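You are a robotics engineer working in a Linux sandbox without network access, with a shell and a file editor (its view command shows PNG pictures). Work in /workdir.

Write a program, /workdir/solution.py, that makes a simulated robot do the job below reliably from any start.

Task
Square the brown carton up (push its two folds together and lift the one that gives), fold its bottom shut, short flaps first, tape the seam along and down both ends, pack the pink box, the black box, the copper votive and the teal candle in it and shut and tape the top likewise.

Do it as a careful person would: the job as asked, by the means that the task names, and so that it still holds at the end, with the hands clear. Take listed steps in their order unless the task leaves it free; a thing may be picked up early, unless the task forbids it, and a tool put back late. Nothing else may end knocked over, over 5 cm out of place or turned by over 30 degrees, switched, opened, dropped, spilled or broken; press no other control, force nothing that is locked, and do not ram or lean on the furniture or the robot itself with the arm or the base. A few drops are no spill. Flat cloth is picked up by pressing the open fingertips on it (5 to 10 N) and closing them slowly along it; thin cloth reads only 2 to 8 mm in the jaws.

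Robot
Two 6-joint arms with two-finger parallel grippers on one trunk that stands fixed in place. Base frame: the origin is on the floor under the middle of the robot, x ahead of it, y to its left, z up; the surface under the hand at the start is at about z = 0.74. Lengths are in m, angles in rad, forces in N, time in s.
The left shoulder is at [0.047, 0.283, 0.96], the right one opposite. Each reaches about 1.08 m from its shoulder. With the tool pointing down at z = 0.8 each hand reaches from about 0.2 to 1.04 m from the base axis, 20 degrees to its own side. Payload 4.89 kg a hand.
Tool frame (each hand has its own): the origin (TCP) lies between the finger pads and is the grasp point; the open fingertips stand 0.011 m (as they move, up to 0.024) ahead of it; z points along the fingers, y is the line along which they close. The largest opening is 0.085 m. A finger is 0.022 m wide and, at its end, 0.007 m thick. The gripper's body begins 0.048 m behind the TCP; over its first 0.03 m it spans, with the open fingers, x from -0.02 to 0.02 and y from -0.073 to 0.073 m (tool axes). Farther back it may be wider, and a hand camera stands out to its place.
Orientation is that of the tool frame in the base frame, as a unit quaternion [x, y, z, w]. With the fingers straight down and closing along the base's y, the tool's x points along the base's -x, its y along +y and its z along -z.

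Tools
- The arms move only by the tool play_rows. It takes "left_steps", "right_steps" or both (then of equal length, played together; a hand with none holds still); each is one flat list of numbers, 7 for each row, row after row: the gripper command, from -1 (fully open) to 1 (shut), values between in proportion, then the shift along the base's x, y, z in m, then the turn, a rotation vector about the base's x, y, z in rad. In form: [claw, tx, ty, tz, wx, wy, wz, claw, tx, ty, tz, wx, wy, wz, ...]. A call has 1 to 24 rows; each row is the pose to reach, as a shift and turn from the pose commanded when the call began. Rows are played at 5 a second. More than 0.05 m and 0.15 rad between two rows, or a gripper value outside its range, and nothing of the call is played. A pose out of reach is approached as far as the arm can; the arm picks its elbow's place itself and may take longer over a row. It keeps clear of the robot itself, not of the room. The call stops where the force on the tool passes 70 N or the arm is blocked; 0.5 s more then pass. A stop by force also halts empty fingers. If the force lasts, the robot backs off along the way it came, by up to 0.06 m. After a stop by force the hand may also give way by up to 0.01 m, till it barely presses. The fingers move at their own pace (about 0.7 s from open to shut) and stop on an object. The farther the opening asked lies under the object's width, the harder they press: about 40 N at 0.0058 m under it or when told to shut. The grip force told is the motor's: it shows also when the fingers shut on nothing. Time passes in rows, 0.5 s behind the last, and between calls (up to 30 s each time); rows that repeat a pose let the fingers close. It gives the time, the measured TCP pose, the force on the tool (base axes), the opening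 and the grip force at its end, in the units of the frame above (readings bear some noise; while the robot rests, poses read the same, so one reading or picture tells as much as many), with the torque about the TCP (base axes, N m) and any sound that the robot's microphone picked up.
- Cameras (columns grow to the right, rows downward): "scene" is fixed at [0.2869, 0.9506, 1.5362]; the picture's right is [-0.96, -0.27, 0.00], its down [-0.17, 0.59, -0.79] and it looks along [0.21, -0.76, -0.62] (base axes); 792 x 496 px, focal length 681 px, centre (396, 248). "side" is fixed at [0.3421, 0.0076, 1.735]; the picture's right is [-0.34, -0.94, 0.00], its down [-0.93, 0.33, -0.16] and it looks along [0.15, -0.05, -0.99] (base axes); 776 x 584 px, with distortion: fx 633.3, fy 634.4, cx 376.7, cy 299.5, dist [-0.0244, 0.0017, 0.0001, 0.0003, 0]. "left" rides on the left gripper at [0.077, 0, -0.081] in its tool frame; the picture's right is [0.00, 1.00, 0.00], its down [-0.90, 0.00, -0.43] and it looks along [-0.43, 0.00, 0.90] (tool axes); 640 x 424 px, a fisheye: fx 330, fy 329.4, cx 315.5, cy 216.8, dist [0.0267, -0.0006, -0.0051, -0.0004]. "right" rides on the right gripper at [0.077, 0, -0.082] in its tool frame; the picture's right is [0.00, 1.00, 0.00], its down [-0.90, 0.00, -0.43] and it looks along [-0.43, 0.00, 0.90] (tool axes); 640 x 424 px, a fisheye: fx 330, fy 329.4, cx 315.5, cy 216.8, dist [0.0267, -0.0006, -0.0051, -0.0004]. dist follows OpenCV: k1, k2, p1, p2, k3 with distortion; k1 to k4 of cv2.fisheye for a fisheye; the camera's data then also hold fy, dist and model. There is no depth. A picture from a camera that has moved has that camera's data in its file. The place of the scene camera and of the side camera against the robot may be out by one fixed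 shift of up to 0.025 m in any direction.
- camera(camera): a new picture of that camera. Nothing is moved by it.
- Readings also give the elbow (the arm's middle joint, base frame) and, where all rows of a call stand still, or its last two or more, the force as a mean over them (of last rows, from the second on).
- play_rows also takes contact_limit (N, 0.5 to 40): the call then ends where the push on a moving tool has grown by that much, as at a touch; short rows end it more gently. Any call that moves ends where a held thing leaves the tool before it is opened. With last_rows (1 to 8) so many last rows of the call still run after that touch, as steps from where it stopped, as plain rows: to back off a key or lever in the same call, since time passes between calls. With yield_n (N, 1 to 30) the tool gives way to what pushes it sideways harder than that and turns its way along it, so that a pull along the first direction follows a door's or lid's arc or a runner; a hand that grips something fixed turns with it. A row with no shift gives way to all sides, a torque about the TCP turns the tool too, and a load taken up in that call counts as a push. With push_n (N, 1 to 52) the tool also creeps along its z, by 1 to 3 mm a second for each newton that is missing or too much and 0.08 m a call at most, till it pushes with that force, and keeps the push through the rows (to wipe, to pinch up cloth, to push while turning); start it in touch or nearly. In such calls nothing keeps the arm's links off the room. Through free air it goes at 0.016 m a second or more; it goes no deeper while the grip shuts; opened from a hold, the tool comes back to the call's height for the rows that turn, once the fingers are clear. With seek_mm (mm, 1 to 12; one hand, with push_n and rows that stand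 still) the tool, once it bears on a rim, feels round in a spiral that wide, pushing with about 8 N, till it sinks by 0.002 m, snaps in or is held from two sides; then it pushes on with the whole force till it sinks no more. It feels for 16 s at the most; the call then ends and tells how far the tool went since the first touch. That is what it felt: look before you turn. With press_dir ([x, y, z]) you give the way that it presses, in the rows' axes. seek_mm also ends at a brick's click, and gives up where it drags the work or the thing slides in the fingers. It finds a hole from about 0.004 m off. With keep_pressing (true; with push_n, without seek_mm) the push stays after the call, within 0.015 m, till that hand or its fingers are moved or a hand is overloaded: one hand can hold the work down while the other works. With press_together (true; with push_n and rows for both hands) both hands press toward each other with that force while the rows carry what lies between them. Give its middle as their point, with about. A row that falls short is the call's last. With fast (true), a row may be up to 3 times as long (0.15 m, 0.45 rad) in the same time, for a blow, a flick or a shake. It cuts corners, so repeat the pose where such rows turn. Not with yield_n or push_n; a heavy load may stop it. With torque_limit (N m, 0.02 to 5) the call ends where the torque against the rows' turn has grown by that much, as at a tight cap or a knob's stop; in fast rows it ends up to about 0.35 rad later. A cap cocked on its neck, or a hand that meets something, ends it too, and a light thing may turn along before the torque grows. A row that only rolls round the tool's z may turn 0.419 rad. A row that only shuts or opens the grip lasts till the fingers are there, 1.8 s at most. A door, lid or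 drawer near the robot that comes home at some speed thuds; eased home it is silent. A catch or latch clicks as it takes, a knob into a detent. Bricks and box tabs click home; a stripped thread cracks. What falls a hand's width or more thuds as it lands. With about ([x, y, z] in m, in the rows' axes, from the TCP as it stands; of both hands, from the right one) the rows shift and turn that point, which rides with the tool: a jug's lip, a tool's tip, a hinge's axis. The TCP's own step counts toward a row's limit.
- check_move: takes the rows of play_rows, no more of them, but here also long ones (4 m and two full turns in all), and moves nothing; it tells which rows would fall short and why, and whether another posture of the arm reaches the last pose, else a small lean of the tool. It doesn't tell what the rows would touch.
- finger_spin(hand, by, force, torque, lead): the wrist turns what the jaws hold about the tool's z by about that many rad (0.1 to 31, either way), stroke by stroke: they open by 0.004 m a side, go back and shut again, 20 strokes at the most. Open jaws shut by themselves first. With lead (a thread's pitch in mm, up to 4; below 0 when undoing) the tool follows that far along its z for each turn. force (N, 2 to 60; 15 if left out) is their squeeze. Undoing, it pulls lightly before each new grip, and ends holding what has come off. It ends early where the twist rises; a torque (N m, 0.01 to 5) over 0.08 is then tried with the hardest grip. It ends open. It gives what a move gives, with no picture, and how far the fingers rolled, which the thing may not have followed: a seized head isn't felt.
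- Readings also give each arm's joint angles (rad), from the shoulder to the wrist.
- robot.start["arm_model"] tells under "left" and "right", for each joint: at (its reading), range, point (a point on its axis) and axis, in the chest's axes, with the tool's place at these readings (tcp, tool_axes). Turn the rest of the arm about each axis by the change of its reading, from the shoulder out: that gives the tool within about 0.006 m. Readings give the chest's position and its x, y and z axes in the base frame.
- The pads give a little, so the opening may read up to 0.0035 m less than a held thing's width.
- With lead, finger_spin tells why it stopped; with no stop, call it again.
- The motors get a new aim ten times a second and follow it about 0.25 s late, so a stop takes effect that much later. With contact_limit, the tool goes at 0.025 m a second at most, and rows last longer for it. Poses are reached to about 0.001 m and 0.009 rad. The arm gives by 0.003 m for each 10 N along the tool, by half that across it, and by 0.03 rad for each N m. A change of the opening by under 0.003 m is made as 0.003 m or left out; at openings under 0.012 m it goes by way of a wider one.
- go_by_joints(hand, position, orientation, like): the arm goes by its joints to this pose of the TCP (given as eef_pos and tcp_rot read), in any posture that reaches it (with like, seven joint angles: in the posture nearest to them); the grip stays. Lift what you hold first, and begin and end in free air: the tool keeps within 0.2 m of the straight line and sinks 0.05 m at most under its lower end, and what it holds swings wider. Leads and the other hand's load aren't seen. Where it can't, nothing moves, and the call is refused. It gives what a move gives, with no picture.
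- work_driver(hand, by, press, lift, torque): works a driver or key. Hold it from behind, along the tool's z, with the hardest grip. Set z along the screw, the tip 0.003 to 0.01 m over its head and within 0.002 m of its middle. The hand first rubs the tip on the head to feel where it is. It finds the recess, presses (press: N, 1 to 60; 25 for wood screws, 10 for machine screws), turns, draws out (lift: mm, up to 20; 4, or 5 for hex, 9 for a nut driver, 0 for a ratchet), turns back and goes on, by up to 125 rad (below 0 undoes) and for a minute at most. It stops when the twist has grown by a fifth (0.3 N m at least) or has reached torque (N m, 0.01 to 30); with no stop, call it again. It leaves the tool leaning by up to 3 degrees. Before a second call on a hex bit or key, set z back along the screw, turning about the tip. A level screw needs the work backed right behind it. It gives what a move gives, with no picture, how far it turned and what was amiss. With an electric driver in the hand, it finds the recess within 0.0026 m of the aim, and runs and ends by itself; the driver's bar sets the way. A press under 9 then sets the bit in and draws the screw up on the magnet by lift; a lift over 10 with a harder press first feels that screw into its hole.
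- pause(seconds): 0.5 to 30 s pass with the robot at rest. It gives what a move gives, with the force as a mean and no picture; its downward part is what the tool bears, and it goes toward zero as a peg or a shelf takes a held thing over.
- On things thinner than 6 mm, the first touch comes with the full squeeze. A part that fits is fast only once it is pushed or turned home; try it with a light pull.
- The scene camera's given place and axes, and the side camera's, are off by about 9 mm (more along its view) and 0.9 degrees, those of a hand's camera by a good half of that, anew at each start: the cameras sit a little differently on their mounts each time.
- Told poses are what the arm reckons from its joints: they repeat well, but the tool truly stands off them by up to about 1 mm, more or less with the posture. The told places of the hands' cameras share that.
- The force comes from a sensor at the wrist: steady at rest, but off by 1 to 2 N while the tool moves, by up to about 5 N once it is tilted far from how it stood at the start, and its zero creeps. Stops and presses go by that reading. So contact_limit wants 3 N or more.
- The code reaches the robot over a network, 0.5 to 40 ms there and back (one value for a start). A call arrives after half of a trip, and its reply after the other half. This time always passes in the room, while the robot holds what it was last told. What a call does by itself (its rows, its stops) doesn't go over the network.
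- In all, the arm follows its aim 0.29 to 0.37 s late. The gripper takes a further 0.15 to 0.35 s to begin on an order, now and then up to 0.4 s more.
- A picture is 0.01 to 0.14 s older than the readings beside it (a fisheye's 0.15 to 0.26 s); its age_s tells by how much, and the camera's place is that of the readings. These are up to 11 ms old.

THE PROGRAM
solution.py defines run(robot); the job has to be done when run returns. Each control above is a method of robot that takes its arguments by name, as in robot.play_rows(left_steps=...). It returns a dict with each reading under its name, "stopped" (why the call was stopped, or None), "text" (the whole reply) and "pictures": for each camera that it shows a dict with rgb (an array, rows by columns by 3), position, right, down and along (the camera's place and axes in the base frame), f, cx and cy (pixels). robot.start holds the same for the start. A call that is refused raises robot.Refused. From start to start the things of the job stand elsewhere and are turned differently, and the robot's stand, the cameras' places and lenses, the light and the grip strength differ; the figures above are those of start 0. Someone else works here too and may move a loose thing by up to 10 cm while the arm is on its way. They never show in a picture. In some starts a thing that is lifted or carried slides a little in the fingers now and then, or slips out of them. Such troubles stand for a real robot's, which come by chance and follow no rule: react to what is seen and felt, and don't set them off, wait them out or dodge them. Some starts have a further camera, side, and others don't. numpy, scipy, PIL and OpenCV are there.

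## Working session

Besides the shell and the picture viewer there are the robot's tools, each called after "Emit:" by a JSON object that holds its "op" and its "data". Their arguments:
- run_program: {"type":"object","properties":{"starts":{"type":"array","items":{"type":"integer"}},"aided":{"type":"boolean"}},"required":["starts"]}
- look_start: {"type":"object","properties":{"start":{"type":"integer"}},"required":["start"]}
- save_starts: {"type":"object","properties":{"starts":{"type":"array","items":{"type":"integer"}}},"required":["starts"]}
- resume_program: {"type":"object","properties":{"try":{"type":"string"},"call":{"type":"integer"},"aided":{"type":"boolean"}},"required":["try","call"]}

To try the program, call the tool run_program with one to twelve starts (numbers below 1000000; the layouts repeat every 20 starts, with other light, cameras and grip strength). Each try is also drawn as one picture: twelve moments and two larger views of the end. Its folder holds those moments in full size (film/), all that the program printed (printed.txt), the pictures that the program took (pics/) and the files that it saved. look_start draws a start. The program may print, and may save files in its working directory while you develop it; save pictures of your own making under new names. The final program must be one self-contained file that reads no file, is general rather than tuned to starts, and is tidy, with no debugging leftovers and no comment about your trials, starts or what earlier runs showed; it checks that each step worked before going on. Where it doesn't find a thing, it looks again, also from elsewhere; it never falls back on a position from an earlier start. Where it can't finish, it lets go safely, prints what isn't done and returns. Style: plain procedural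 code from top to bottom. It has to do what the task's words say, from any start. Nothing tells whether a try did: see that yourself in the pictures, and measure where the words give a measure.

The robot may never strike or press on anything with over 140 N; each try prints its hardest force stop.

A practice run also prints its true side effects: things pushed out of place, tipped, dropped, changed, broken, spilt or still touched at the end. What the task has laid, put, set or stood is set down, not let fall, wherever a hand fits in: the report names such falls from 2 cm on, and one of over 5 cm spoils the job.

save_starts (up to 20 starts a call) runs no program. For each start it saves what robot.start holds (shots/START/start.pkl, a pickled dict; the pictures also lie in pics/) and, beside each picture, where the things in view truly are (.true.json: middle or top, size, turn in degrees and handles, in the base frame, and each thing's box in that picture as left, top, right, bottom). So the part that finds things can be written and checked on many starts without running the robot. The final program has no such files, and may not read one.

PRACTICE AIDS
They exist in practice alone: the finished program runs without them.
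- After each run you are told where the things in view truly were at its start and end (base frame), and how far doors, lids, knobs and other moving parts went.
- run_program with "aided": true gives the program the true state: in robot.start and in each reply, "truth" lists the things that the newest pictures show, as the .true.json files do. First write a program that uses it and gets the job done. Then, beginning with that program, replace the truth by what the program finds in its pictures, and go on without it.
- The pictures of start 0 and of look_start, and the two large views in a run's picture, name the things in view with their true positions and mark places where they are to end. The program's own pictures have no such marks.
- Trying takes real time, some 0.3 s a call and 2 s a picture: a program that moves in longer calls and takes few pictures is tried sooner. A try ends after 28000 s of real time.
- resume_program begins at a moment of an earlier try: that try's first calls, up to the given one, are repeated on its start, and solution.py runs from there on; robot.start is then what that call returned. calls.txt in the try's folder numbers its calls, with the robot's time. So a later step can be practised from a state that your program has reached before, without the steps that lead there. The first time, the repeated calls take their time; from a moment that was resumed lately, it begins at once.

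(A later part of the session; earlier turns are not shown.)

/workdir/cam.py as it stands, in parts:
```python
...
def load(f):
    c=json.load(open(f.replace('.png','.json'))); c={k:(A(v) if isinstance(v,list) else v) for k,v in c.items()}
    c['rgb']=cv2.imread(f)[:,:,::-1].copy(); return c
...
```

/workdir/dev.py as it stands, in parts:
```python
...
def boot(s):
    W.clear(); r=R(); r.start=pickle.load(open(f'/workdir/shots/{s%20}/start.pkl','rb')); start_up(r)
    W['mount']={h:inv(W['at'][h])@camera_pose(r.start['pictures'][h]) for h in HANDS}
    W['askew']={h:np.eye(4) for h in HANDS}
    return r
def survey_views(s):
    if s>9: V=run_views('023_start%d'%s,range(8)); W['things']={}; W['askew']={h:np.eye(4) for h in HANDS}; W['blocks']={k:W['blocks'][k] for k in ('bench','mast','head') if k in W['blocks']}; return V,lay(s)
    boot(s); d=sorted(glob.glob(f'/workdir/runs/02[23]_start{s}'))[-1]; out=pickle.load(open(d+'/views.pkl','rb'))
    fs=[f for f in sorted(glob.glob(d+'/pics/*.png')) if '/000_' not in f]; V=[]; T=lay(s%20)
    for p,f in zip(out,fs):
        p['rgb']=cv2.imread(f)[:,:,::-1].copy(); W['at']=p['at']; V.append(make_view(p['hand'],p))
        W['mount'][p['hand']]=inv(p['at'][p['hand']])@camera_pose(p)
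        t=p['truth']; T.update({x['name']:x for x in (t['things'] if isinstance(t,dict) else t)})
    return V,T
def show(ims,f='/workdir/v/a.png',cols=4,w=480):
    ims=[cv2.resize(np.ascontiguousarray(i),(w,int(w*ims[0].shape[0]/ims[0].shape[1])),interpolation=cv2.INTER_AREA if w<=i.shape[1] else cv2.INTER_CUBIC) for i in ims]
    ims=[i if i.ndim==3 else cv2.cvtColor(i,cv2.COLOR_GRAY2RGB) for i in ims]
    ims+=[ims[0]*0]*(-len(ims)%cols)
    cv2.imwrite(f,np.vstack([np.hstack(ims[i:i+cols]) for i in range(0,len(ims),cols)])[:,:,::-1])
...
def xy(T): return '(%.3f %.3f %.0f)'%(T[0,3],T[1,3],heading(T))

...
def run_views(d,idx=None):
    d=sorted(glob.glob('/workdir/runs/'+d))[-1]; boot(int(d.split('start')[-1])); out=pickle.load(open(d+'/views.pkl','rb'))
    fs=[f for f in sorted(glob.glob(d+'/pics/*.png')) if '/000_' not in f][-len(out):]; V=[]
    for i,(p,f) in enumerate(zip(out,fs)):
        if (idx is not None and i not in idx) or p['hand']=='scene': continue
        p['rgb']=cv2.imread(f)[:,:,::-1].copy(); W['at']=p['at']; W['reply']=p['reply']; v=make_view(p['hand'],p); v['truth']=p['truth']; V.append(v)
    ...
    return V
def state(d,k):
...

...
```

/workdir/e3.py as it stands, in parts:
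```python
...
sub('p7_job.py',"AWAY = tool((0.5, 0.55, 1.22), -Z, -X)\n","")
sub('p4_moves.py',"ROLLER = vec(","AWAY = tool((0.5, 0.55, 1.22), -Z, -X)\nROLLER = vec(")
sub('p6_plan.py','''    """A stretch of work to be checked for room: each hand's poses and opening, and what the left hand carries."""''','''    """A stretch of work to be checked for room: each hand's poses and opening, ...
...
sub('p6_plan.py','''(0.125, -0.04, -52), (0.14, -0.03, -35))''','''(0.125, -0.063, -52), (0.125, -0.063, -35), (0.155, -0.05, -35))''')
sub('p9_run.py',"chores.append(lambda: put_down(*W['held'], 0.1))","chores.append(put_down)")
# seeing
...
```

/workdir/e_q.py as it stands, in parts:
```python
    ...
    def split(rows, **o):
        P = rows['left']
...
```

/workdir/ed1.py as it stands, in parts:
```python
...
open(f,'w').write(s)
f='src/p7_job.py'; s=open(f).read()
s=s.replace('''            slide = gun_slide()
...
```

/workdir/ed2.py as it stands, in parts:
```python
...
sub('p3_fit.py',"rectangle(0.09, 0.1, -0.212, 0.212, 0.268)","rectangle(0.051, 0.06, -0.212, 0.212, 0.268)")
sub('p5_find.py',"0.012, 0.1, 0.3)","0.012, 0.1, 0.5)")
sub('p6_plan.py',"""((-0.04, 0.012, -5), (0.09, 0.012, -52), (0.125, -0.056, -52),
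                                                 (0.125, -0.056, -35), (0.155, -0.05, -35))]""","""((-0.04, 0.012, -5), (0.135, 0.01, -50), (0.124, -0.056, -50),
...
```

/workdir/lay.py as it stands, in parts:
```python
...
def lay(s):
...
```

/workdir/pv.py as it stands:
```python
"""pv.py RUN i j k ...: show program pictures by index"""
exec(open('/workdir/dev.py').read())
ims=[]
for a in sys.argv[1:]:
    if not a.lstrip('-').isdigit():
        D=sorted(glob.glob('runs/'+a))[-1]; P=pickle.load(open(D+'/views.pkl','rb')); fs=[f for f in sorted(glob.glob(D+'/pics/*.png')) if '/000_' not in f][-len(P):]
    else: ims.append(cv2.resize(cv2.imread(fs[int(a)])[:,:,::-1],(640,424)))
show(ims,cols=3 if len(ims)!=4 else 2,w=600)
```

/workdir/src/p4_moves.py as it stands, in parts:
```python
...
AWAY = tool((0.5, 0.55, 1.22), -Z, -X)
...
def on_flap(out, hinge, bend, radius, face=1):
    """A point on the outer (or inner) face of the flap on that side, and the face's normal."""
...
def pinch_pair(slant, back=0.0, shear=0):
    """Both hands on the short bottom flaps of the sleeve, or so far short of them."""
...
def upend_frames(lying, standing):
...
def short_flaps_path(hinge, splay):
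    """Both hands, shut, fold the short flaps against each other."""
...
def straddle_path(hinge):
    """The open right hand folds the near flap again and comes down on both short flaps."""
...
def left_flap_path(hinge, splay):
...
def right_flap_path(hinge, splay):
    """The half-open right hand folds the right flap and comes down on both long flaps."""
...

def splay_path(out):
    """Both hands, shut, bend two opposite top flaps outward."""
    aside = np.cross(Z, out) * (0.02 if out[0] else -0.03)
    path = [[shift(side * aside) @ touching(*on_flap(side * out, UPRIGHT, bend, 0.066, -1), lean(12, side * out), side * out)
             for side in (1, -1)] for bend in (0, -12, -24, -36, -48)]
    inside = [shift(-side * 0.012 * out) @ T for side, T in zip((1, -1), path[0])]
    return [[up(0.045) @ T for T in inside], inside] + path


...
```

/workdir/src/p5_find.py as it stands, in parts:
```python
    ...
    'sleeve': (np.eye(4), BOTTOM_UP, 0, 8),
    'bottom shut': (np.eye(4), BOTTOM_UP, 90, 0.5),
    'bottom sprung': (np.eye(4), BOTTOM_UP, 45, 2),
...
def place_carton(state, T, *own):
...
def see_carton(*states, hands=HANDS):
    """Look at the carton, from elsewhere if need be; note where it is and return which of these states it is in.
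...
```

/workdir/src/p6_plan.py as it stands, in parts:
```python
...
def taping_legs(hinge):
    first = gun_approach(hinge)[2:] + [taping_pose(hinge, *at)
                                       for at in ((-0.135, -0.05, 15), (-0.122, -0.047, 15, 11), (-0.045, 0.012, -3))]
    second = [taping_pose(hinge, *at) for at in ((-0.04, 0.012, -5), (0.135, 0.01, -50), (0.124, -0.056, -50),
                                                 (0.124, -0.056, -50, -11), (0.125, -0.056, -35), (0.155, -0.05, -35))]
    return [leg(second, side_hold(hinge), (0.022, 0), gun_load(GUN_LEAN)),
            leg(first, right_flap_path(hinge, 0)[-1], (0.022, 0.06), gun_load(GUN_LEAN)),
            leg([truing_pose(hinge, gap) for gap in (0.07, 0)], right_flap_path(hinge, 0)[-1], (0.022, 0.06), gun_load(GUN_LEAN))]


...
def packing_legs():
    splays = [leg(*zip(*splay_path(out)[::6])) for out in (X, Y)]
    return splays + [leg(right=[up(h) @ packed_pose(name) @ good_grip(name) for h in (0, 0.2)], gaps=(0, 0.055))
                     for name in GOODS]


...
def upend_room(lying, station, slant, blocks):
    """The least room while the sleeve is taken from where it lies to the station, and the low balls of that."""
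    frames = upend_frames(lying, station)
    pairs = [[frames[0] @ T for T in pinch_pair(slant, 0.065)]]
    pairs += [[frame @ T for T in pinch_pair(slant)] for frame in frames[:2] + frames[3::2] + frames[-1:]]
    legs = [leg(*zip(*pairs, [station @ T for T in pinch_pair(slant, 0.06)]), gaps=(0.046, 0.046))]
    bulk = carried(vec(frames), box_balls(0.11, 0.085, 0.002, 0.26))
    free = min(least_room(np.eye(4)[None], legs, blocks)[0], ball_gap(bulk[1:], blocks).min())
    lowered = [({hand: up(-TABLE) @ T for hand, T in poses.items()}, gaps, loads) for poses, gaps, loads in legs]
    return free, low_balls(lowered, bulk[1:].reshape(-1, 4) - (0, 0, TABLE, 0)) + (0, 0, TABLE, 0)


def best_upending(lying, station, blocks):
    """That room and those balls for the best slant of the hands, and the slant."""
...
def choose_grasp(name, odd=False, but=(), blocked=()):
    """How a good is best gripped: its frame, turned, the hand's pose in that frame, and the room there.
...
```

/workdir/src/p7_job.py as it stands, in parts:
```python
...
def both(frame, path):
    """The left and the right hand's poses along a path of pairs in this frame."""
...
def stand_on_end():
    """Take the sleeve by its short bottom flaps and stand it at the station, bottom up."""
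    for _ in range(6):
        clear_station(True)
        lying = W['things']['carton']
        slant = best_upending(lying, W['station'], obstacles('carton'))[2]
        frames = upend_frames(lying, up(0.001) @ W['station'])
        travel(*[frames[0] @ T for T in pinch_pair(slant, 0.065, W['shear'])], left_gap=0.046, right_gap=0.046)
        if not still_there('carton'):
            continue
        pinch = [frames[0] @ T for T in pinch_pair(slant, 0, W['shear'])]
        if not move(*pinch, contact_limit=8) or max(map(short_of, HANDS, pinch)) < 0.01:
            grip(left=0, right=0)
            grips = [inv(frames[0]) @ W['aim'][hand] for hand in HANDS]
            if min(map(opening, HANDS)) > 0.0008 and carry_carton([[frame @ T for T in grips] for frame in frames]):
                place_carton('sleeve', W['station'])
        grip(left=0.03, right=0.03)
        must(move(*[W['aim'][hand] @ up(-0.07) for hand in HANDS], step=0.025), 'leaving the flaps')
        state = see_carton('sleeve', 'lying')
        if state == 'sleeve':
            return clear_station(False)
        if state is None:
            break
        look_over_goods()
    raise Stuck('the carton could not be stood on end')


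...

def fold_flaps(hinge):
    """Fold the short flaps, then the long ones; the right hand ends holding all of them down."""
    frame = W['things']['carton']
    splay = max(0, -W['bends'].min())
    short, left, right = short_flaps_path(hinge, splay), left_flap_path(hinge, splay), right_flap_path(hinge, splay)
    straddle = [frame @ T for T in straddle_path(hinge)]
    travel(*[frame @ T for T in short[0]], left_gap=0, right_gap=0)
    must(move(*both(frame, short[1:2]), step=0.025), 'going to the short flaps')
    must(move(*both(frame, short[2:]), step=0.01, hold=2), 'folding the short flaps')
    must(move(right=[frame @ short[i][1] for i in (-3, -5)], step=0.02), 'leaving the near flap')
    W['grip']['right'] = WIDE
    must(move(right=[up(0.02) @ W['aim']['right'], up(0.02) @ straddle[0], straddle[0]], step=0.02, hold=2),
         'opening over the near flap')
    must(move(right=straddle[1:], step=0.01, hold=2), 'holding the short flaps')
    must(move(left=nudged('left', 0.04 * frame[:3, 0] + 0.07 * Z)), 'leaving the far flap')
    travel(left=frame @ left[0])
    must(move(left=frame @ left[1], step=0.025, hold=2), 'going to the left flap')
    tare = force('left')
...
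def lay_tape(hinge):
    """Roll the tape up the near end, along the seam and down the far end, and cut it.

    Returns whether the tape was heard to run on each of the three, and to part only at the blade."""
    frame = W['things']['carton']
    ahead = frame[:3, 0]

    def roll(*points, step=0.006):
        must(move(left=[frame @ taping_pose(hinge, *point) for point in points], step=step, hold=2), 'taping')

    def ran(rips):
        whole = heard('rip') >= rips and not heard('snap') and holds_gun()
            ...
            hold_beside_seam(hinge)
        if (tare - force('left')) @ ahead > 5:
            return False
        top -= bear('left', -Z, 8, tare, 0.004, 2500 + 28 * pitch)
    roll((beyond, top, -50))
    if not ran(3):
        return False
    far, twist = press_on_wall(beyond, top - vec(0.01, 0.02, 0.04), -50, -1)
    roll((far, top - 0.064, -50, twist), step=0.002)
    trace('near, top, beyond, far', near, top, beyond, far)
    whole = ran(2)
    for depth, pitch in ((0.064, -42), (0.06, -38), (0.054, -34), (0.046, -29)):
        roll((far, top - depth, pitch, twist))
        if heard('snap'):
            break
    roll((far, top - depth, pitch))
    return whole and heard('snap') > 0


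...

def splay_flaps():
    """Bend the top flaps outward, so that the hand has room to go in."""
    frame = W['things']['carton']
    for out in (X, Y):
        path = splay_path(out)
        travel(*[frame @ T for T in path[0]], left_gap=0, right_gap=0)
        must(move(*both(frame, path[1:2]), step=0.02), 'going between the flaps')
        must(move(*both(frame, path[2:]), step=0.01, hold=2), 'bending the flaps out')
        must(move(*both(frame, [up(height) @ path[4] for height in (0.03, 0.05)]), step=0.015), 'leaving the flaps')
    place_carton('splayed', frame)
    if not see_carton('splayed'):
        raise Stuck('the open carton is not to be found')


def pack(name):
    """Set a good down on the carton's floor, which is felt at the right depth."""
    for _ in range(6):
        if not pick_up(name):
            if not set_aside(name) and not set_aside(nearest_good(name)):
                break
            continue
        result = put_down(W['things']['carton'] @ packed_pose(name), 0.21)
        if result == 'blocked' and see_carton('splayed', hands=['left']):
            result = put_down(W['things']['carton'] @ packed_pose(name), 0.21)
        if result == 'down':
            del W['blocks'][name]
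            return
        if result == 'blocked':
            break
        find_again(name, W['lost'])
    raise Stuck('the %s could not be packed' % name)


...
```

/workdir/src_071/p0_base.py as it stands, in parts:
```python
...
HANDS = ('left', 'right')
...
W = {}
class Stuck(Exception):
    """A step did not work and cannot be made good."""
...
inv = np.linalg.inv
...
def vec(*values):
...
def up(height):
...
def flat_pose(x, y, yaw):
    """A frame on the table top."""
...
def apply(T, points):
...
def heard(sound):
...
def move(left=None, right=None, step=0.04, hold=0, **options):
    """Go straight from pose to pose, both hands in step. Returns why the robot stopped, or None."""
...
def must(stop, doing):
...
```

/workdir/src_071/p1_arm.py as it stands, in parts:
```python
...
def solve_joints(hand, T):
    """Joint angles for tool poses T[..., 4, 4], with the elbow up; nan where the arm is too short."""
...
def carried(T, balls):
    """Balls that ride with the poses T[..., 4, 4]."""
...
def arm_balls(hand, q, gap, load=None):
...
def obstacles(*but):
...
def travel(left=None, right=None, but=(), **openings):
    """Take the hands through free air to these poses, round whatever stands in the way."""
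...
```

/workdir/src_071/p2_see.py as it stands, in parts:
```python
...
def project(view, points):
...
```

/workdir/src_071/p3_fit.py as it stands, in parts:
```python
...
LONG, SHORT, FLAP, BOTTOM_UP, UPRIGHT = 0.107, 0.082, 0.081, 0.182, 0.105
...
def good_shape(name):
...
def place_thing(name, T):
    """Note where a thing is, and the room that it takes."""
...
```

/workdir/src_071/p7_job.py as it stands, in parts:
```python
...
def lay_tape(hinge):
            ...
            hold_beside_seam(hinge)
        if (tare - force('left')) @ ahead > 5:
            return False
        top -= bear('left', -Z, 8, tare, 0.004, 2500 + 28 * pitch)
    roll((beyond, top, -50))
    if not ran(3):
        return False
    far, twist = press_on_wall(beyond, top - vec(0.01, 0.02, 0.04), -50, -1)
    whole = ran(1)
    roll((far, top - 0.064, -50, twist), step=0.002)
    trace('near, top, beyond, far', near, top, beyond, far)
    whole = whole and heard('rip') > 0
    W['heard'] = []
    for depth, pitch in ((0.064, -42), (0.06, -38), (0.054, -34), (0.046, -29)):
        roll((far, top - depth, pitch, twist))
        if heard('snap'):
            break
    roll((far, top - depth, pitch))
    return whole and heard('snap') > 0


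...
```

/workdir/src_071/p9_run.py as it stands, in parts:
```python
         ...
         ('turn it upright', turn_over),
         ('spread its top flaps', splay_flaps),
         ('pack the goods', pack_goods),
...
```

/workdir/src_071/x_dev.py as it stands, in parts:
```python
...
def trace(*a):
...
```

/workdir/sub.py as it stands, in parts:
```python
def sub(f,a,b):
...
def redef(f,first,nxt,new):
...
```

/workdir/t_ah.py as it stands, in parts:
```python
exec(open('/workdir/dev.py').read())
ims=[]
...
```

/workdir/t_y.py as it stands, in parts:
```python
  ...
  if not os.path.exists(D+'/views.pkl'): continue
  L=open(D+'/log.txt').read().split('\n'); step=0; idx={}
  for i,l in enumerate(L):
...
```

```bash
cd /workdir && cat > rect6.py <<'E'
exec(open('/workdir/dev.py').read())
rows=[]
for d in sys.argv[1:]:
    D='runs/'+d; P=pickle.load(open(D+'/views.pkl','rb'))
    Wl=[l.split() for l in open(D+'/log.txt') if ' WALL ' in l]
    for w in Wl:
        H=float(w[3]); side=int(w[2]); i=int(w[4]); T=P[i]['things']['carton']
        y,z=np.meshgrid(np.linspace(.04,-.04,200),np.linspace(H+.005,H-.105,275))
        v=run_views(d,[i])[0]; uv=project(v,apply(T,np.stack([np.full_like(y,side*(LONG+.0018)),y,z],-1)))
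        im=cv2.remap(v['raw'],uv.astype(np.float32),None,cv2.INTER_CUBIC).astype(np.float32)
        im=cv2.GaussianBlur(im,(0,0),1.5); m=im[20:250,20:180].reshape(-1,3); im=np.clip((im-m.mean(0))/m.std(0).max()*45+128,0,255).astype(np.uint8)
        im=np.ascontiguousarray(im); cv2.putText(im,'%s %d %.2f'%(d[-3:],side,H),(4,14),0,.5,(255,0,0),1); rows.append(im)
show(rows,cols=8,w=200)
E
python3 rect6.py 071_start304 071_start205 071_start208 071_start417
```

```text
(no output)
```

View /workdir/v/a.png

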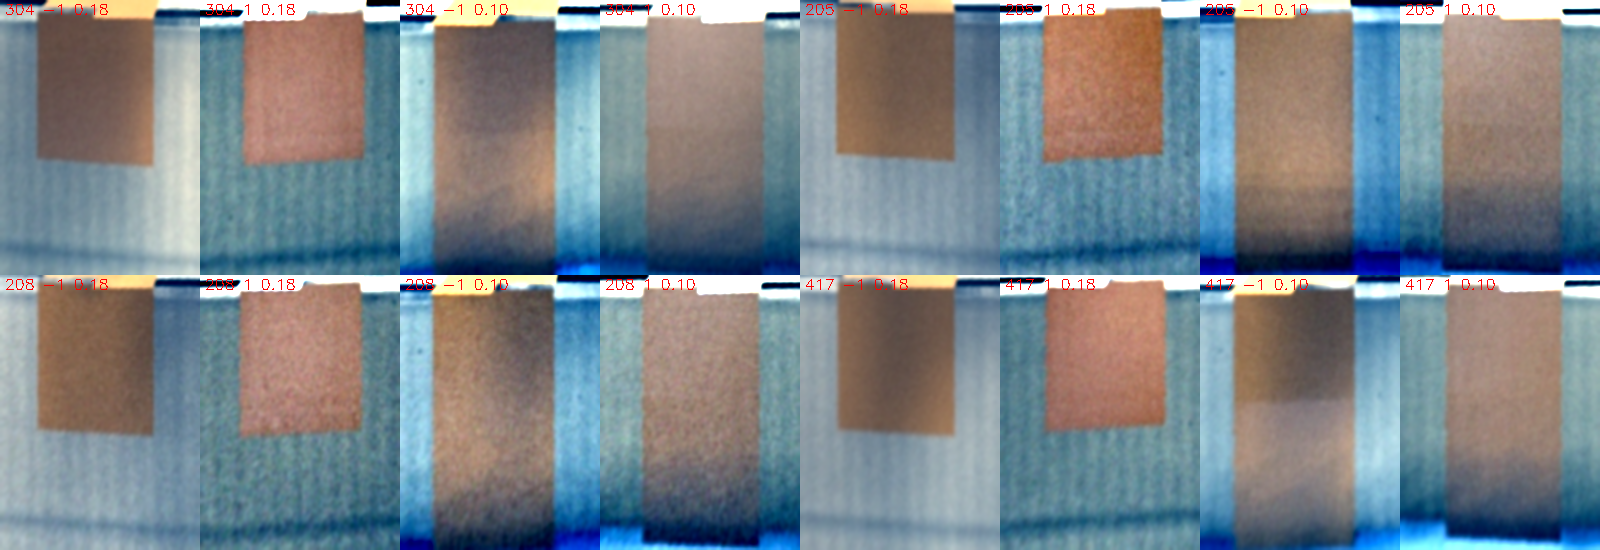

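```bash
cd /workdir && python3 - <<'E'
from sub import *
sub('p7_job.py','''    roll((far, top - 0.064, -50, twist), step=0.002)
    trace('near, top, beyond, far', near, top, beyond, far)
    whole = ran(2)
    for depth, pitch in ((0.064, -42), (0.06, -38), (0.054, -34), (0.046, -29)):
        roll((far, top - depth, pitch, twist))
        if heard('snap'):
            break
''','''    whole = ran(1)
    roll((far, top - 0.059, -50, twist), step=0.002)
    trace('near, top, beyond, far', near, top, beyond, far)
    snaps = heard('snap')
    for depth, pitch in ((0.059, -42), (0.056, -38), (0.051, -34), (0.045, -29)):
        roll((far, top - depth, pitch, twist))
        if heard('snap') > snaps:
            break
''')
sub('p7_job.py','''    Returns whether the tape was heard to run on each of the three, and to part only at the blade."""''','''    Returns whether the tape was heard to run on each of the three, and to part only when it was well down the far end."""''')
sub('p6_plan.py','''(0.124, -0.056, -50),
                                                 (0.124, -0.056, -50, -11), (0.125, -0.056, -35), (0.155, -0.05, -35))]''','''(0.124, -0.052, -50),
                                                 (0.124, -0.052, -50, -11), (0.125, -0.052, -35), (0.155, -0.046, -35))]''')
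E
./lg 072_start311 2 2 | cut -c1-200 | sed -n 1,42p
```

```text
 153.3 ===== 2 stand it on end
 153.3 parking black box (0.300 0.250 0.740 | 0.0)
 153.3 grasp black box (0.458 -0.079 0.740 | -111.8) [0.002 0. 0.031] 0.033
 163.8 l[500,550,1220] F1,0,0 o50 r[457,-81,861] F0,1,0 o59
163.8 pic 16 right [0.489,0.13,0.742] -72.0 0 lw=87
 163.8 black box [ 0.446 -0.059 102.251] 0.44 0.412
 163.8 black box [ 0.452 -0.073 53.747] 0.446 0.393
 163.8 black box [ 0.577 -0.074 2.88 ] 0.528 0.435
 163.8 pink box [ 0.6 -0.124 0.279] 0.702 0.903
 163.8 copper votive [ 0.706 -0.117 -2.516] 0.833 0.801
 163.8 teal candle [ 0.598 -0.056 4.953] 0.806 0.769
 163.8 doubted ['black box','teal candle']
 166.2 r[414,-153,959] F0,1,-1 o59
166.2 pic 17 right
 168.7 r[480,-162,960] F0,0,0 o59
168.7 pic 18 right [0.489,0.13,0.742] -72.0 0
 168.7 black box [ 0.457 -0.079 67.182] 0.422 0.923
 171.4 r[601,-110,958] F0,1,0 o59
171.4 pic 19 right
 174.1 r[666,-119,960] F0,1,-1 o59
174.1 pic 20 right
 174.1 teal candle [ 0.644 -0.035 -0.687] 0.731 0.87
 176.5 r[457,-81,861] F1,1,0 o59
 177.6 r[457,-80,826] F0,1,0 o59
 180.5 r[457,-80,771] F0,1,0 o59
 182.6 r[457,-80,771] F1,1,0 o44g9
 184.7 r[457,-80,891] F0,1,-1 o44g9
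 189.5 r[344,170,1149] F1,2,-1 o44g9
 192.6 r[302,250,871] F0,1,-1 o44g9
 197.6 r[301,250,770] F0,0,-1 o44g9 @ 3 (right hand): TOUCH
 197.6 set down -0.001
 199.3 r[301,250,771] F0,0,0 o53
 201.3 r[304,250,871] F0,0,-1 o53
 210.5 l[508,265,1073] F-2,0,-1 o46 r[380,136,1024] F0,2,1 o46
 214.4 l[308,181,870] F-2,-1,0 o46 r[373,-23,870] F0,2,2 o46
214.4 pic 21 left [0.49,0.13,0.742] -72.0 0 bbf=4 lw=84
214.4 pic 22 right
 214.4 pink box [ 0.509 -0.118 174.762] 0.451 0.421
 214.4 black box [ 0.301 0.249 180.228] 0.558 0.929
 214.4 copper votive [ 0.708 -0.116 2.185] 0.407 0.449
 214.4 teal candle [ 0.517 -0.036 -0.851] 0.186 0.238
 214.4 doubted []
```

```bash
cd /workdir && cat > t_am.py <<'E'
exec(open('dev.py').read())
D='runs/072_start311'; P=pickle.load(open(D+'/views.pkl','rb')); boot(311); state('072_start311',2)
print(xy(W['things']['carton']),W['shear'],W['bends'], P[18]['truth']['brown carton']['centre'])
p=P[20]; W['things']=p['things']; W['blocks']=p['blocks']
name='black box'; frame,hold,free=choose_grasp(name,True); spot=flat_pose(.3,.25,0); print(xy(frame),free)
calls=[]
def fake(rows,**o):
    for h,T in rows.items(): W['aim'][h]=T[-1]
    q={h:solve_joints(h,vec(rows[h]) if h in rows else W['aim'][h][None]) for h in HANDS}
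    for h in rows:
        b=arm_balls(h,q[h],.046,W['load'].get(h)); pl=W['blocks']['carton']
        g=(b[...,:3]@pl[:,:3].T+pl[:,3]).max(-1)-b[...,3]
        print(h,' '.join('%.0f/%d'%(x.min()*1000,x.argmin()) for x in g))
play=fake; note=lambda *a:None
W['aim']={'left':AWAY,'right':up(.12)@frame@hold}; W['reply']=dict(W['reply'],right_opening=.044)
lower = good_shape(name)[0] * (1, 1, 0.2); W['load']={'right':carried(inv(hold), np.c_[lower, np.full(len(lower), 0.012)])}
travel(left=AWAY,right=up(.1)@spot@hold,but=[name]); move(right=spot@hold); W['load']={}; place_thing(name,spot); move(right=up(.1)@spot@hold)
lying=W['things']['carton']; slant=best_upending(lying,W['station'],obstacles('carton'))[2]; frames=upend_frames(lying,W['station'])
travel(*[frames[0]@T for T in pinch_pair(slant,.065,W['shear'])],left_gap=.046,right_gap=.046)
E
python3 t_am.py; python3 pv.py 072_start311 14 15 21 22
```

```text
(0.491 0.128 17) 1.7862978413925388 [1.3571 3.6588 0.9919 0.0226] [0.489, 0.13, 0.742]
(0.457 -0.079 -113) 0.0331249667538957
left 144/0 144/0 144/0 144/0 144/0 144/0 144/0 144/0 144/0 144/0 144/0 144/0 144/0 144/0 144/0 144/0 144/0 144/0 144/0 144/0 144/0 144/0 144/0 144/0 144/0
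right 48/46 73/46 83/46 58/46 42/46 55/46 75/47 95/47 114/47 137/47 157/46 176/46 197/46 217/46 230/46 191/46 156/46 124/46 86/47 50/47 30/47 24/47 22/35 22/35 22/35
right 16/36 16/36 15/26
right 16/36 16/36 22/35
left 145/0 146/0 146/0 147/0 150/0 156/0 161/0 168/0 174/0 181/0 189/0 196/0 203/38 188/38 170/38 157/38 140/38 128/38 113/38 103/38 90/38 80/29 67/29 58/29 48/29 41/29 34/29 11/29 3/37 2/37 4/37 4/37 4/37
right 30/31 46/29 65/29 99/28 119/28 113/28 109/28 103/28 100/28 96/29 92/29 89/29 86/29 84/29 82/29 81/29 81/29 81/29 82/29 83/29 86/29 88/29 89/26 95/29 100/29 101/38 99/38 60/38 19/38 1/28 4/28 4/28 4/28
```

View /workdir/v/a.png

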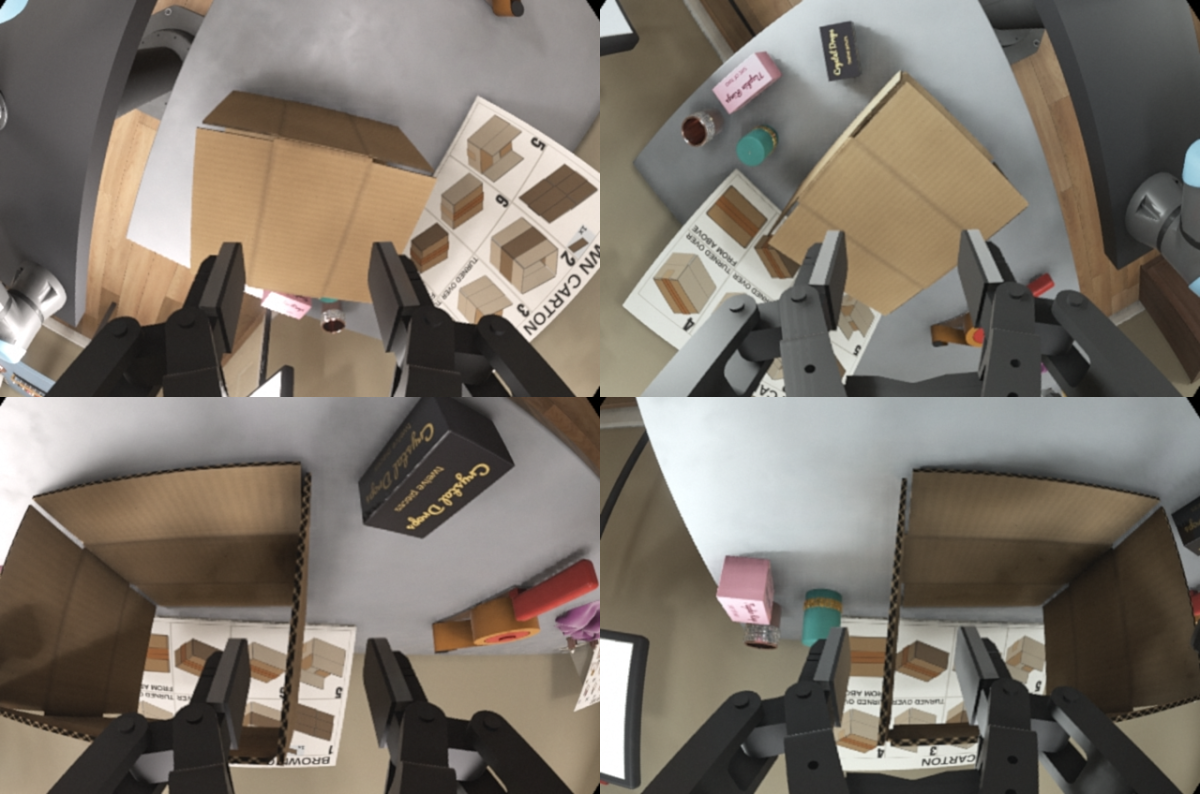

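```bash
cd /workdir && for r in 504 503; do for k in 3 8; do ./lg 072_start$r $k $k | cut -c1-120 | sed -n 3,4p; done; done; python3 - <<'E'
from sub import *
sub('p6_plan.py','pinch_pair(slant, 0.065)','pinch_pair(slant, 0.085)')
sub('p7_job.py','pinch_pair(slant, 0.065, W','pinch_pair(slant, 0.085, W')
sub('p4_moves.py','''def splay_path(out):
    """Both hands, shut, bend two opposite top flaps outward."""''','''def splay_path(hinge, out):
    """Both hands, shut, bend two opposite upper flaps outward."""''')
sub('p4_moves.py','on_flap(side * out, UPRIGHT, bend, 0.066, -1)','on_flap(side * out, hinge, bend, 0.066, -1)')
sub('p6_plan.py','splay_path(out)[::6]','splay_path(UPRIGHT, out)[::6]')
sub('p5_find.py',"""    'bottom shut': (""","""    'splayed sleeve': (np.eye(4), BOTTOM_UP, -22, 8),
    'bottom shut': (""")
redef('p7_job.py','def splay_flaps():','def pack(name):','')
redef('p7_job.py','def fold_flaps(hinge):',"    must(move(right=[frame @ short[i][1]",'''def splay_flaps(hinge):
    """Bend the upper flaps outward, so that they are clear of each other and a hand has room between them."""
    frame, state = W['things']['carton'], 'splayed sleeve' if hinge == BOTTOM_UP else 'splayed'
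    for out in (X, Y):
        path = splay_path(hinge, out)
        travel(*[frame @ T for T in path[0]], left_gap=0, right_gap=0)
        must(move(*both(frame, path[1:2]), step=0.02), 'going between the flaps')
        must(move(*both(frame, path[2:]), step=0.01, hold=2), 'bending the flaps out')
        must(move(*both(frame, [up(height) @ path[4] for height in (0.03, 0.05)]), step=0.015), 'leaving the flaps')
    place_carton(state, frame)
    if not see_carton(state):
        raise Stuck('the open carton is not to be found')


def fold_flaps(hinge):
    """Fold the short flaps, then the long ones; the right hand ends holding all of them down."""
    for _ in range(3):
        frame, splay = W['things']['carton'], max(0, -W['bends'].min())
        short = short_flaps_path(hinge, splay)
        travel(*[frame @ T for T in short[0]], left_gap=0, right_gap=0)
        must(move(*both(frame, short[1:2]), step=0.025), 'going to the short flaps')
        if not move(*both(frame, short[2:5]), step=0.01, contact_limit=20):
            break
        must(move(*both(frame, short[1::-1]), step=0.02), 'leaving the short flaps')
        splay_flaps(hinge)
    else:
        raise Stuck('the short flaps are jammed')
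    left, right = left_flap_path(hinge, splay), right_flap_path(hinge, splay)
    straddle = [frame @ T for T in straddle_path(hinge)]
    must(move(*both(frame, short[5:]), step=0.01, hold=2), 'folding the short flaps')
''')
sub('p9_run.py',"('spread its top flaps', splay_flaps)","('spread its top flaps', lambda: splay_flaps(UPRIGHT))")
E
EXP=e_w2.py ./mk 4 072_start311 3; (./par t2.py > v/t2.txt 2>&1 &)
```

```text
 127.9 l[540,60,1001] F1,1,2 o0 r[269,1,1001] F2,0,2 o0
 132.0 l[483,47,945] F-1,1,9 o0 r[330,15,947] F4,0,7 o0
 648.5 l[556,66,923] F1,2,3 o0 r[230,-12,923] F1,-2,2 o0
 653.2 l[471,46,868] F0,0,9 o0 r[319,10,870] F3,-1,8 o0
 251.3 l[693,90,1001] F0,0,0 o0 r[426,9,1000] F0,0,1 o0
 255.4 l[636,72,946] F-2,0,6 o0 r[486,27,948] F2,1,6 o0
 701.7 l[704,108,924] F0,0,1 o0 r[388,7,924] F0,0,1 o0
 706.2 l[623,82,868] F-2,-2,6 o0 r[474,34,871] F2,1,6 o0
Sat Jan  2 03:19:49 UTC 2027
resume 072_start311 call ['89', '240.1', 's', 'play_rows']
```

Emit:
{"op": "resume_program", "data": {"try": "072_start311", "call": 89, "aided": true}}

```text
start 311: the program ran to its end; ended at 494 s after 126 calls; force stops 0; side effects: none; picture: runs/073_start311/film.png
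truly, at the start (base frame, m): brown carton middle [0.36, 0.323, 0.742], turned -80.0 degrees; pink box middle [0.538, 0.002, 0.763], turned -83.0 degrees; brown carton inside top [0.316, 0.315, 0.823], turned -80.0 degrees; black box middle [0.457, -0.081, 0.757], turned -113.0 degrees; copper votive middle [0.708, -0.117, 0.771], turned 37.0 degrees; teal candle middle [0.337, -0.116, 0.773], turned -37.0 degrees; red tape gun middle [0.46, 0.55, 0.769], turned 12.0 degrees; brown carton right top flap middle [0.478, 0.155, 0.745], turned to -0.0 degrees (shut 90.0, open 0.0); video lamp switch middle [0.7, -0.352, 1.033], slid to 0.008 (shut 0.0, open 0.008); brown carton back top flap middle [0.477, 0.181, 0.751], turned to 0.0 degrees (shut 90.0, open 0.0); brown carton right wall middle [0.392, 0.14, 0.745], turned to 2.0 degrees (shut 90.0, open 0.0); carton leaflet middle [0.79, 0.198, 0.873], turned -81.0 degrees; brown carton back wall middle [0.387, 0.165, 0.751], turned to 178.0 degrees (shut 90.0, open 0.0); brown carton left top flap middle [0.442, 0.362, 0.748], turned to 0.0 degrees (shut 90.0, open 0.0); brown carton front top flap middle [0.45, 0.338, 0.742], turned to 0.0 degrees (shut 90.0, open 0.0); brown carton right bottom flap middle [0.305, 0.125, 0.745], turned to -0.0 degrees (shut 90.0, open 0.0)
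truly, at the end (base frame, m): brown carton middle [0.405, 0.082, 0.871], turned -170.0 degrees; pink box middle [0.601, -0.125, 0.763], turned 0.0 degrees; brown carton inside top [0.419, 0.002, 0.916], turned -170.0 degrees; black box middle [0.301, 0.25, 0.757], turned 0.0 degrees; copper votive middle [0.708, -0.117, 0.771], turned 37.0 degrees; teal candle middle [0.644, -0.036, 0.773], turned 113.0 degrees; brown carton left bottom flap middle [0.481, 0.014, 0.918], turned to 89.9 degrees (shut 90.0, open 0.0); brown carton left wall middle [0.521, 0.019, 0.871], turned to 88.0 degrees (shut 90.0, open 0.0); brown carton front bottom flap middle [0.412, 0.042, 0.922], turned to 90.1 degrees (shut 90.0, open 0.0); brown carton back bottom flap middle [0.421, -0.04, 0.922], turned to 90.2 degrees (shut 90.0, open 0.0); brown carton left top flap middle [0.521, 0.019, 0.784], turned to 0.6 degrees (shut 90.0, open 0.0); brown carton back wall middle [0.427, -0.08, 0.871], turned to 92.0 degrees (shut 90.0, open 0.0); brown carton right bottom flap middle [0.351, -0.011, 0.918], turned to 89.9 degrees (shut 90.0, open 0.0); brown carton back top flap middle [0.427, -0.076, 0.78], turned to 5.6 degrees (shut 90.0, open 0.0); brown carton front top flap middle [0.405, 0.082, 0.78], turned to 1.1 degrees (shut 90.0, open 0.0); brown carton right wall middle [0.311, -0.017, 0.871], turned to 88.0 degrees (shut 90.0, open 0.0)
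truly, parts that move: brown carton right top flap turns from 90 (shut) to 0 (open) degrees: -0 at the start, -1.5 to -0 on the way, -1.4 at the end; video lamp switch slides from 0 (shut) to 8 (open) mm: 8 at the start, 8 to 8 on the way, 8 at the end; brown carton back top flap turns from 90 (shut) to 0 (open) degrees: 0 at the start, 0 to 14 on the way, 5.6 at the end; brown carton right wall turns from 90 (shut) to 0 (open) degrees: 2 at the start, 2 to 135 on the way, 88 at the end; brown carton back wall turns from 90 (shut) to 0 (open) degrees: 178 at the start, 45 to 178 on the way, 92 at the end; brown carton left top flap turns from 90 (shut) to 0 (open) degrees: 0 at the start, 0 to 0.7 on the way, 0.6 at the end; brown carton front top flap turns from 90 (shut) to 0 (open) degrees: 0 at the start, -0.3 to 6.8 on the way, 1.1 at the end; brown carton right bottom flap turns from 90 (shut) to 0 (open) degrees: -0 at the start, -42.6 to 92 on the way, 89.9 at the end
done 4 t=494
```

```bash
cd /workdir && ./lg 073_start311 3 4 | cut -c1-190 | head -64; ./tp 073_start311; cat v/t2.txt
```

```text
 240.1 ===== 3 fold its bottom shut
 245.2 l[548,69,1050] F1,0,0 o0 r[277,8,1050] F-1,1,2 o0
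 246.3 l[549,70,1001] F2,1,-1 o0 r[278,8,1001] F-1,2,1 o0
 248.1 l[535,68,1001] F3,1,-1 o0 r[294,12,1001] F-3,1,1 o0 @ 5 (left hand): TOUCH
 249.6 l[548,69,1051] F1,1,-1 o0 r[278,7,1052] F0,1,1 o0
 255.5 l[500,48,1053] F0,0,0 o0 r[339,-30,1055] F0,1,1 o0
 256.8 l[501,49,1008] F1,1,0 o0 r[340,-29,1009] F0,1,1 o0
 259.9 l[565,63,995] F-3,-2,2 o0 r[275,-44,996] F4,3,2 o0
 261.8 l[540,58,1057] F1,0,0 o0 r[300,-39,1058] F0,1,0 o0
 267.6 l[435,78,1056] F1,0,-1 o0 r[405,-58,1057] F1,1,0 o0
 268.9 l[435,76,1013] F1,-3,2 o0 r[405,-57,1021] F-4,4,21 o0
 271.9 l[420,144,1007] F-5,12,20 o0 r[420,-128,1009] F-1,-16,29 o0
 273.8 l[426,116,1061] F0,0,-1 o0 r[414,-98,1061] F1,1,-1 o0
 276.4 l[356,119,1129] F1,-1,0 o0 r[356,-100,1129] F0,1,0 o0
276.4 pic 0 left [0.42,0.089,0.871] -170.0 90 bbf=-15 btf=5 fbf=-19 ftf=1 lbf=-19 lw=75 rbf=-19 rtf=-1
276.4 pic 1 right
 276.4 splayed sleeve [ 0.415 0.008 7.621 11.144 -16.789 -18.042 -17.303 -13.458] 0.226 0.542
 279.5 l[258,53,1198] F0,0,0 o0 r[224,-102,1163] F0,1,0 o0
279.5 pic 2 left
279.5 pic 3 right
 279.5 splayed sleeve [ 0.42 -0.001 2.717 8.375 -22.737 -23.015 -20.932 -30.819] 0.317 0.506
 283.6 l[420,201,1241] F0,-1,0 o0 r[420,-183,1241] F0,1,0 o0
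283.6 pic 4 left [0.42,0.089,0.871] -170.0 90 bbf=-15 fbf=-19 lbf=-19 lw=75 rbf=-19
283.6 pic 5 right
 283.6 splayed sleeve [ 0.414 0.007 8.764 11.892 -18.884 -20.059 -22.235 -12.686] 0.302 0.545
 287.6 l[524,124,1155] F2,0,0 o0 r[353,-50,1121] F0,1,1 o0
 290.9 l[578,62,1050] F2,0,0 o0 r[242,10,1051] F0,1,2 o0
 292.2 l[578,62,1001] F2,1,0 o0 r[243,11,1001] F0,1,1 o0
 295.8 l[510,52,996] F6,2,-1 o0 r[312,21,997] F-4,1,1 o0
 298.7 l[489,48,945] F-1,0,5 o0 r[336,25,948] F1,2,7 o0
 300.2 l[489,48,945] F1,1,4 o0 r[313,21,997] F0,1,1 o0
 302.5 r[367,-20,988] F1,1,0 o85
 305.8 l[490,49,944] F1,1,0 o0 r[418,-12,930] F-2,0,6 o86
 307.1 l[529,55,1013] F2,1,0 o0 
 310.0 l[345,159,1044] F0,0,-2 o0 
 311.4 l[346,150,999] F0,0,-1 o0 
 316.1 l[362,51,948] F1,-3,11 o0 r[418,-12,930] F0,3,5 o86
 318.1 l[362,52,948] F0,0,12 o0 r[417,-13,1038] F1,1,0 o85
 319.4 l[362,52,948] F-2,0,16 o0 
 320.6 l[362,52,948] F-3,-1,19 o0 
 325.3 r[495,-79,1048] F0,0,-1 o60
 327.1 r[494,-78,989] F1,0,-1 o60
 332.7 l[362,52,948] F-1,1,19 o0 r[480,17,944] F0,-1,10 o61g3
 334.6 l[354,102,1020] F1,1,-2 o0 
 337.1 l[350,117,1129] F0,0,-1 o0 
337.1 pic 6 left [0.405,0.088,0.871] -170.0 90 bbf=90 btf=5 fbf=90 ftf=2 lbf=89 lw=88 rbf=89
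 339.7 l[447,129,1128] F0,0,-1 o0 
339.7 pic 7 left
 339.7 bottom shut [ 0.418 0.004 10.136 1.741 90. 90. 90. 90. ] 0.443 0.885
 339.7 ===== 4 tape its bottom
 339.7 gun slant 15 [0.019]
 344.6 l[398,520,878] F0,0,0 o60 
344.6 pic 8 left [0.405,0.088,0.871] -170.0 90 bbf=90 btf=5 fbf=90 lbf=89 lw=87 rbf=89
 344.6 gun [ 0.461 0.552 11.8 ] 0.878 0.891
 344.6 doubted []
 346.2 l[402,521,812] F0,0,-1 o60 
 348.7 l[415,524,769] F-1,-1,0 o60 
 351.0 l[414,524,769] F0,-1,0 o22g10 
 353.3 l[414,524,820] F0,-1,-4 o22g10 
 355.0 
 357.1 l[414,524,938] F0,0,-5 o22g25 
 361.6 l[381,183,1087] F0,1,-7 o22g25 
 364.4 l[393,114,1088] F0,2,-7 o22g25 
 366.3 l[388,138,1178] F0,1,-7 o22g25  G [ 3. -0. 2.] 0.4 -0.0 
== runs/073_start311
===== 4 tape its bottom; 
G[ 3. -0. 2.] tw0.4 le-0.0 ; G[ 3. -1. 2.] tw0.0 le-0.9 ; handle 0.0 0.973; G[ 3. -1. 2.] tw0.0 le-0.9 ; wall -0.12 11 5.6 1; wall -0.12 11 5.08 2; H 1 0 T; H 3 0 T; H 6 0 T; wall 0.12 11 3.9 1; wall 0.12 11 4.1 2; H 2 0 T; N -0.12 0.009 0.135 0.12; G[ 9. -4. 4.] tw1.3 le-3.0 ; G[10. 0. -8.] tw-12.2 le0.6 ; 
0 st#0 (0.520 0.040 12) 23 | slide (0.000 0.000 0) copp[24](0.450 -0.170 -120) |2 then 22 25 21 40 33.5s
1 st#0 (0.510 0.030 8) 23 | slide (0.007 -0.039 0) pink[42](0.540 -0.170 -60) teal[47](0.435 -0.170 -150) |2 then 32 26 18 15 41.8s
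2 st#0 (0.500 0.080 20) 18 | slide (0.000 0.000 -0) blac[8](0.645 -0.080 -120) |2 then 8 30 40 19 37.2s
3 st#0 (0.570 0.020 16) 10 | slide (-0.000 0.000 -0) blac[35](0.570 -0.185 -120) teal[34](0.690 -0.170 30) |2 copp[15](0.675 0.250 -150) then -19/4 17 22 20 40.7s
4 st#0 (0.410 0.000 12) 14 | slide (0.000 0.000 -24) |2 then 17 33 32 16 23.9s
5 st#0 (0.510 0.090 20) 19 | slide (-0.000 -0.020 16) pink[31](0.615 -0.095 0) blac[7](0.375 -0.110 180) |2 then 21 15 26 40 33.4s
6 st#0 (0.410 0.010 12) 10 | slide (-0.014 0.042 -0) pink[40](0.300 0.325 0) teal[30](0.345 -0.185 -120) blac[28](0.690 -0.155 180) |2 then 27 16 15 19 32.4s
7 st#0 (0.500 0.060 16) 23 | slide (0.000 0.000 0) teal[23](0.615 -0.230 30) copp[26](0.360 -0.125 180) |2 then 30 35 40 40 38.9s
8 st#0 (0.420 0.000 8) 19 | slide (0.020 -0.020 8) pink[17](0.435 -0.200 -90) |2 then 13 35 13 40 27.3s
9 st#0 (0.490 0.000 4) 7 | slide (-0.030 -0.026 -0) copp[34](0.285 -0.065 150) teal[28](0.585 0.235 120) blac[27](0.360 -0.185 -120) |2 then 28 19 31 18 40.1s
10 st#0 (0.420 0.010 12) 14 | slide (0.023 -0.039 24) teal[30](0.615 -0.110 0) pink[14](0.795 -0.035 180) copp[38](0.705 -0.125 180) |2 then 12 14 24 15 35.7s
11 st#0 (0.430 0.010 8) 13 | slide (0.088 -0.076 8) pink[35](0.615 -0.125 -90) teal[47](0.645 -0.020 0) |2 blac[33](0.300 0.250 0) then 8 35 15 21 49.3s
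12 st#0 (0.510 0.020 8) 23 | slide (0.000 0.000 0) pink[21](0.720 -0.110 0) teal[43](0.825 -0.080 90) copp[25](0.735 0.115 -90) |2 then 26 18 13 14 45.4s
13 st#0 (0.490 0.060 16) 20 | slide (0.042 -0.014 16) teal[37](0.675 -0.110 0) |2 then 10 32 40 28 36.9s
14 st#0 (0.550 0.050 12) 15 | slide (0.000 -0.000 -0) blac[15](0.435 -0.155 -90) teal[28](0.435 -0.260 60) |2 then 31 29 40 40 33.5s
15 st#0 (0.420 0.000 8) 19 | slide (0.061 -0.039 8) pink[43](0.585 -0.155 -90) copp[29](0.300 -0.185 -150) |2 then 25 5 17 36 34.1s
16 st#0 (0.390 0.000 12) 5 | slide (0.040 -0.002 0) pink[21](0.495 -0.200 -120) |2 then 34 32 21 40 17.9s
17 st#0 (0.520 0.070 16) 23 | slide (0.000 0.000 -0) pink[17](0.615 -0.170 0) |2 then 32 35 20 27 37.9s
18 st#0 (0.460 0.030 12) 20 | slide (0.000 -0.000 -0) pink[32](0.465 -0.200 0) |2 then 34 35 30 39 25.9s
19 st#0 (0.410 -0.030 12) 4 | slide (0.000 0.000 24) copp[24](0.435 -0.215 -120) blac[13](0.570 -0.230 60) pink[35](0.315 -0.230 -150) teal[18](0.600 -0.140 0) |2 then 17 35 18 18 33.6s
```

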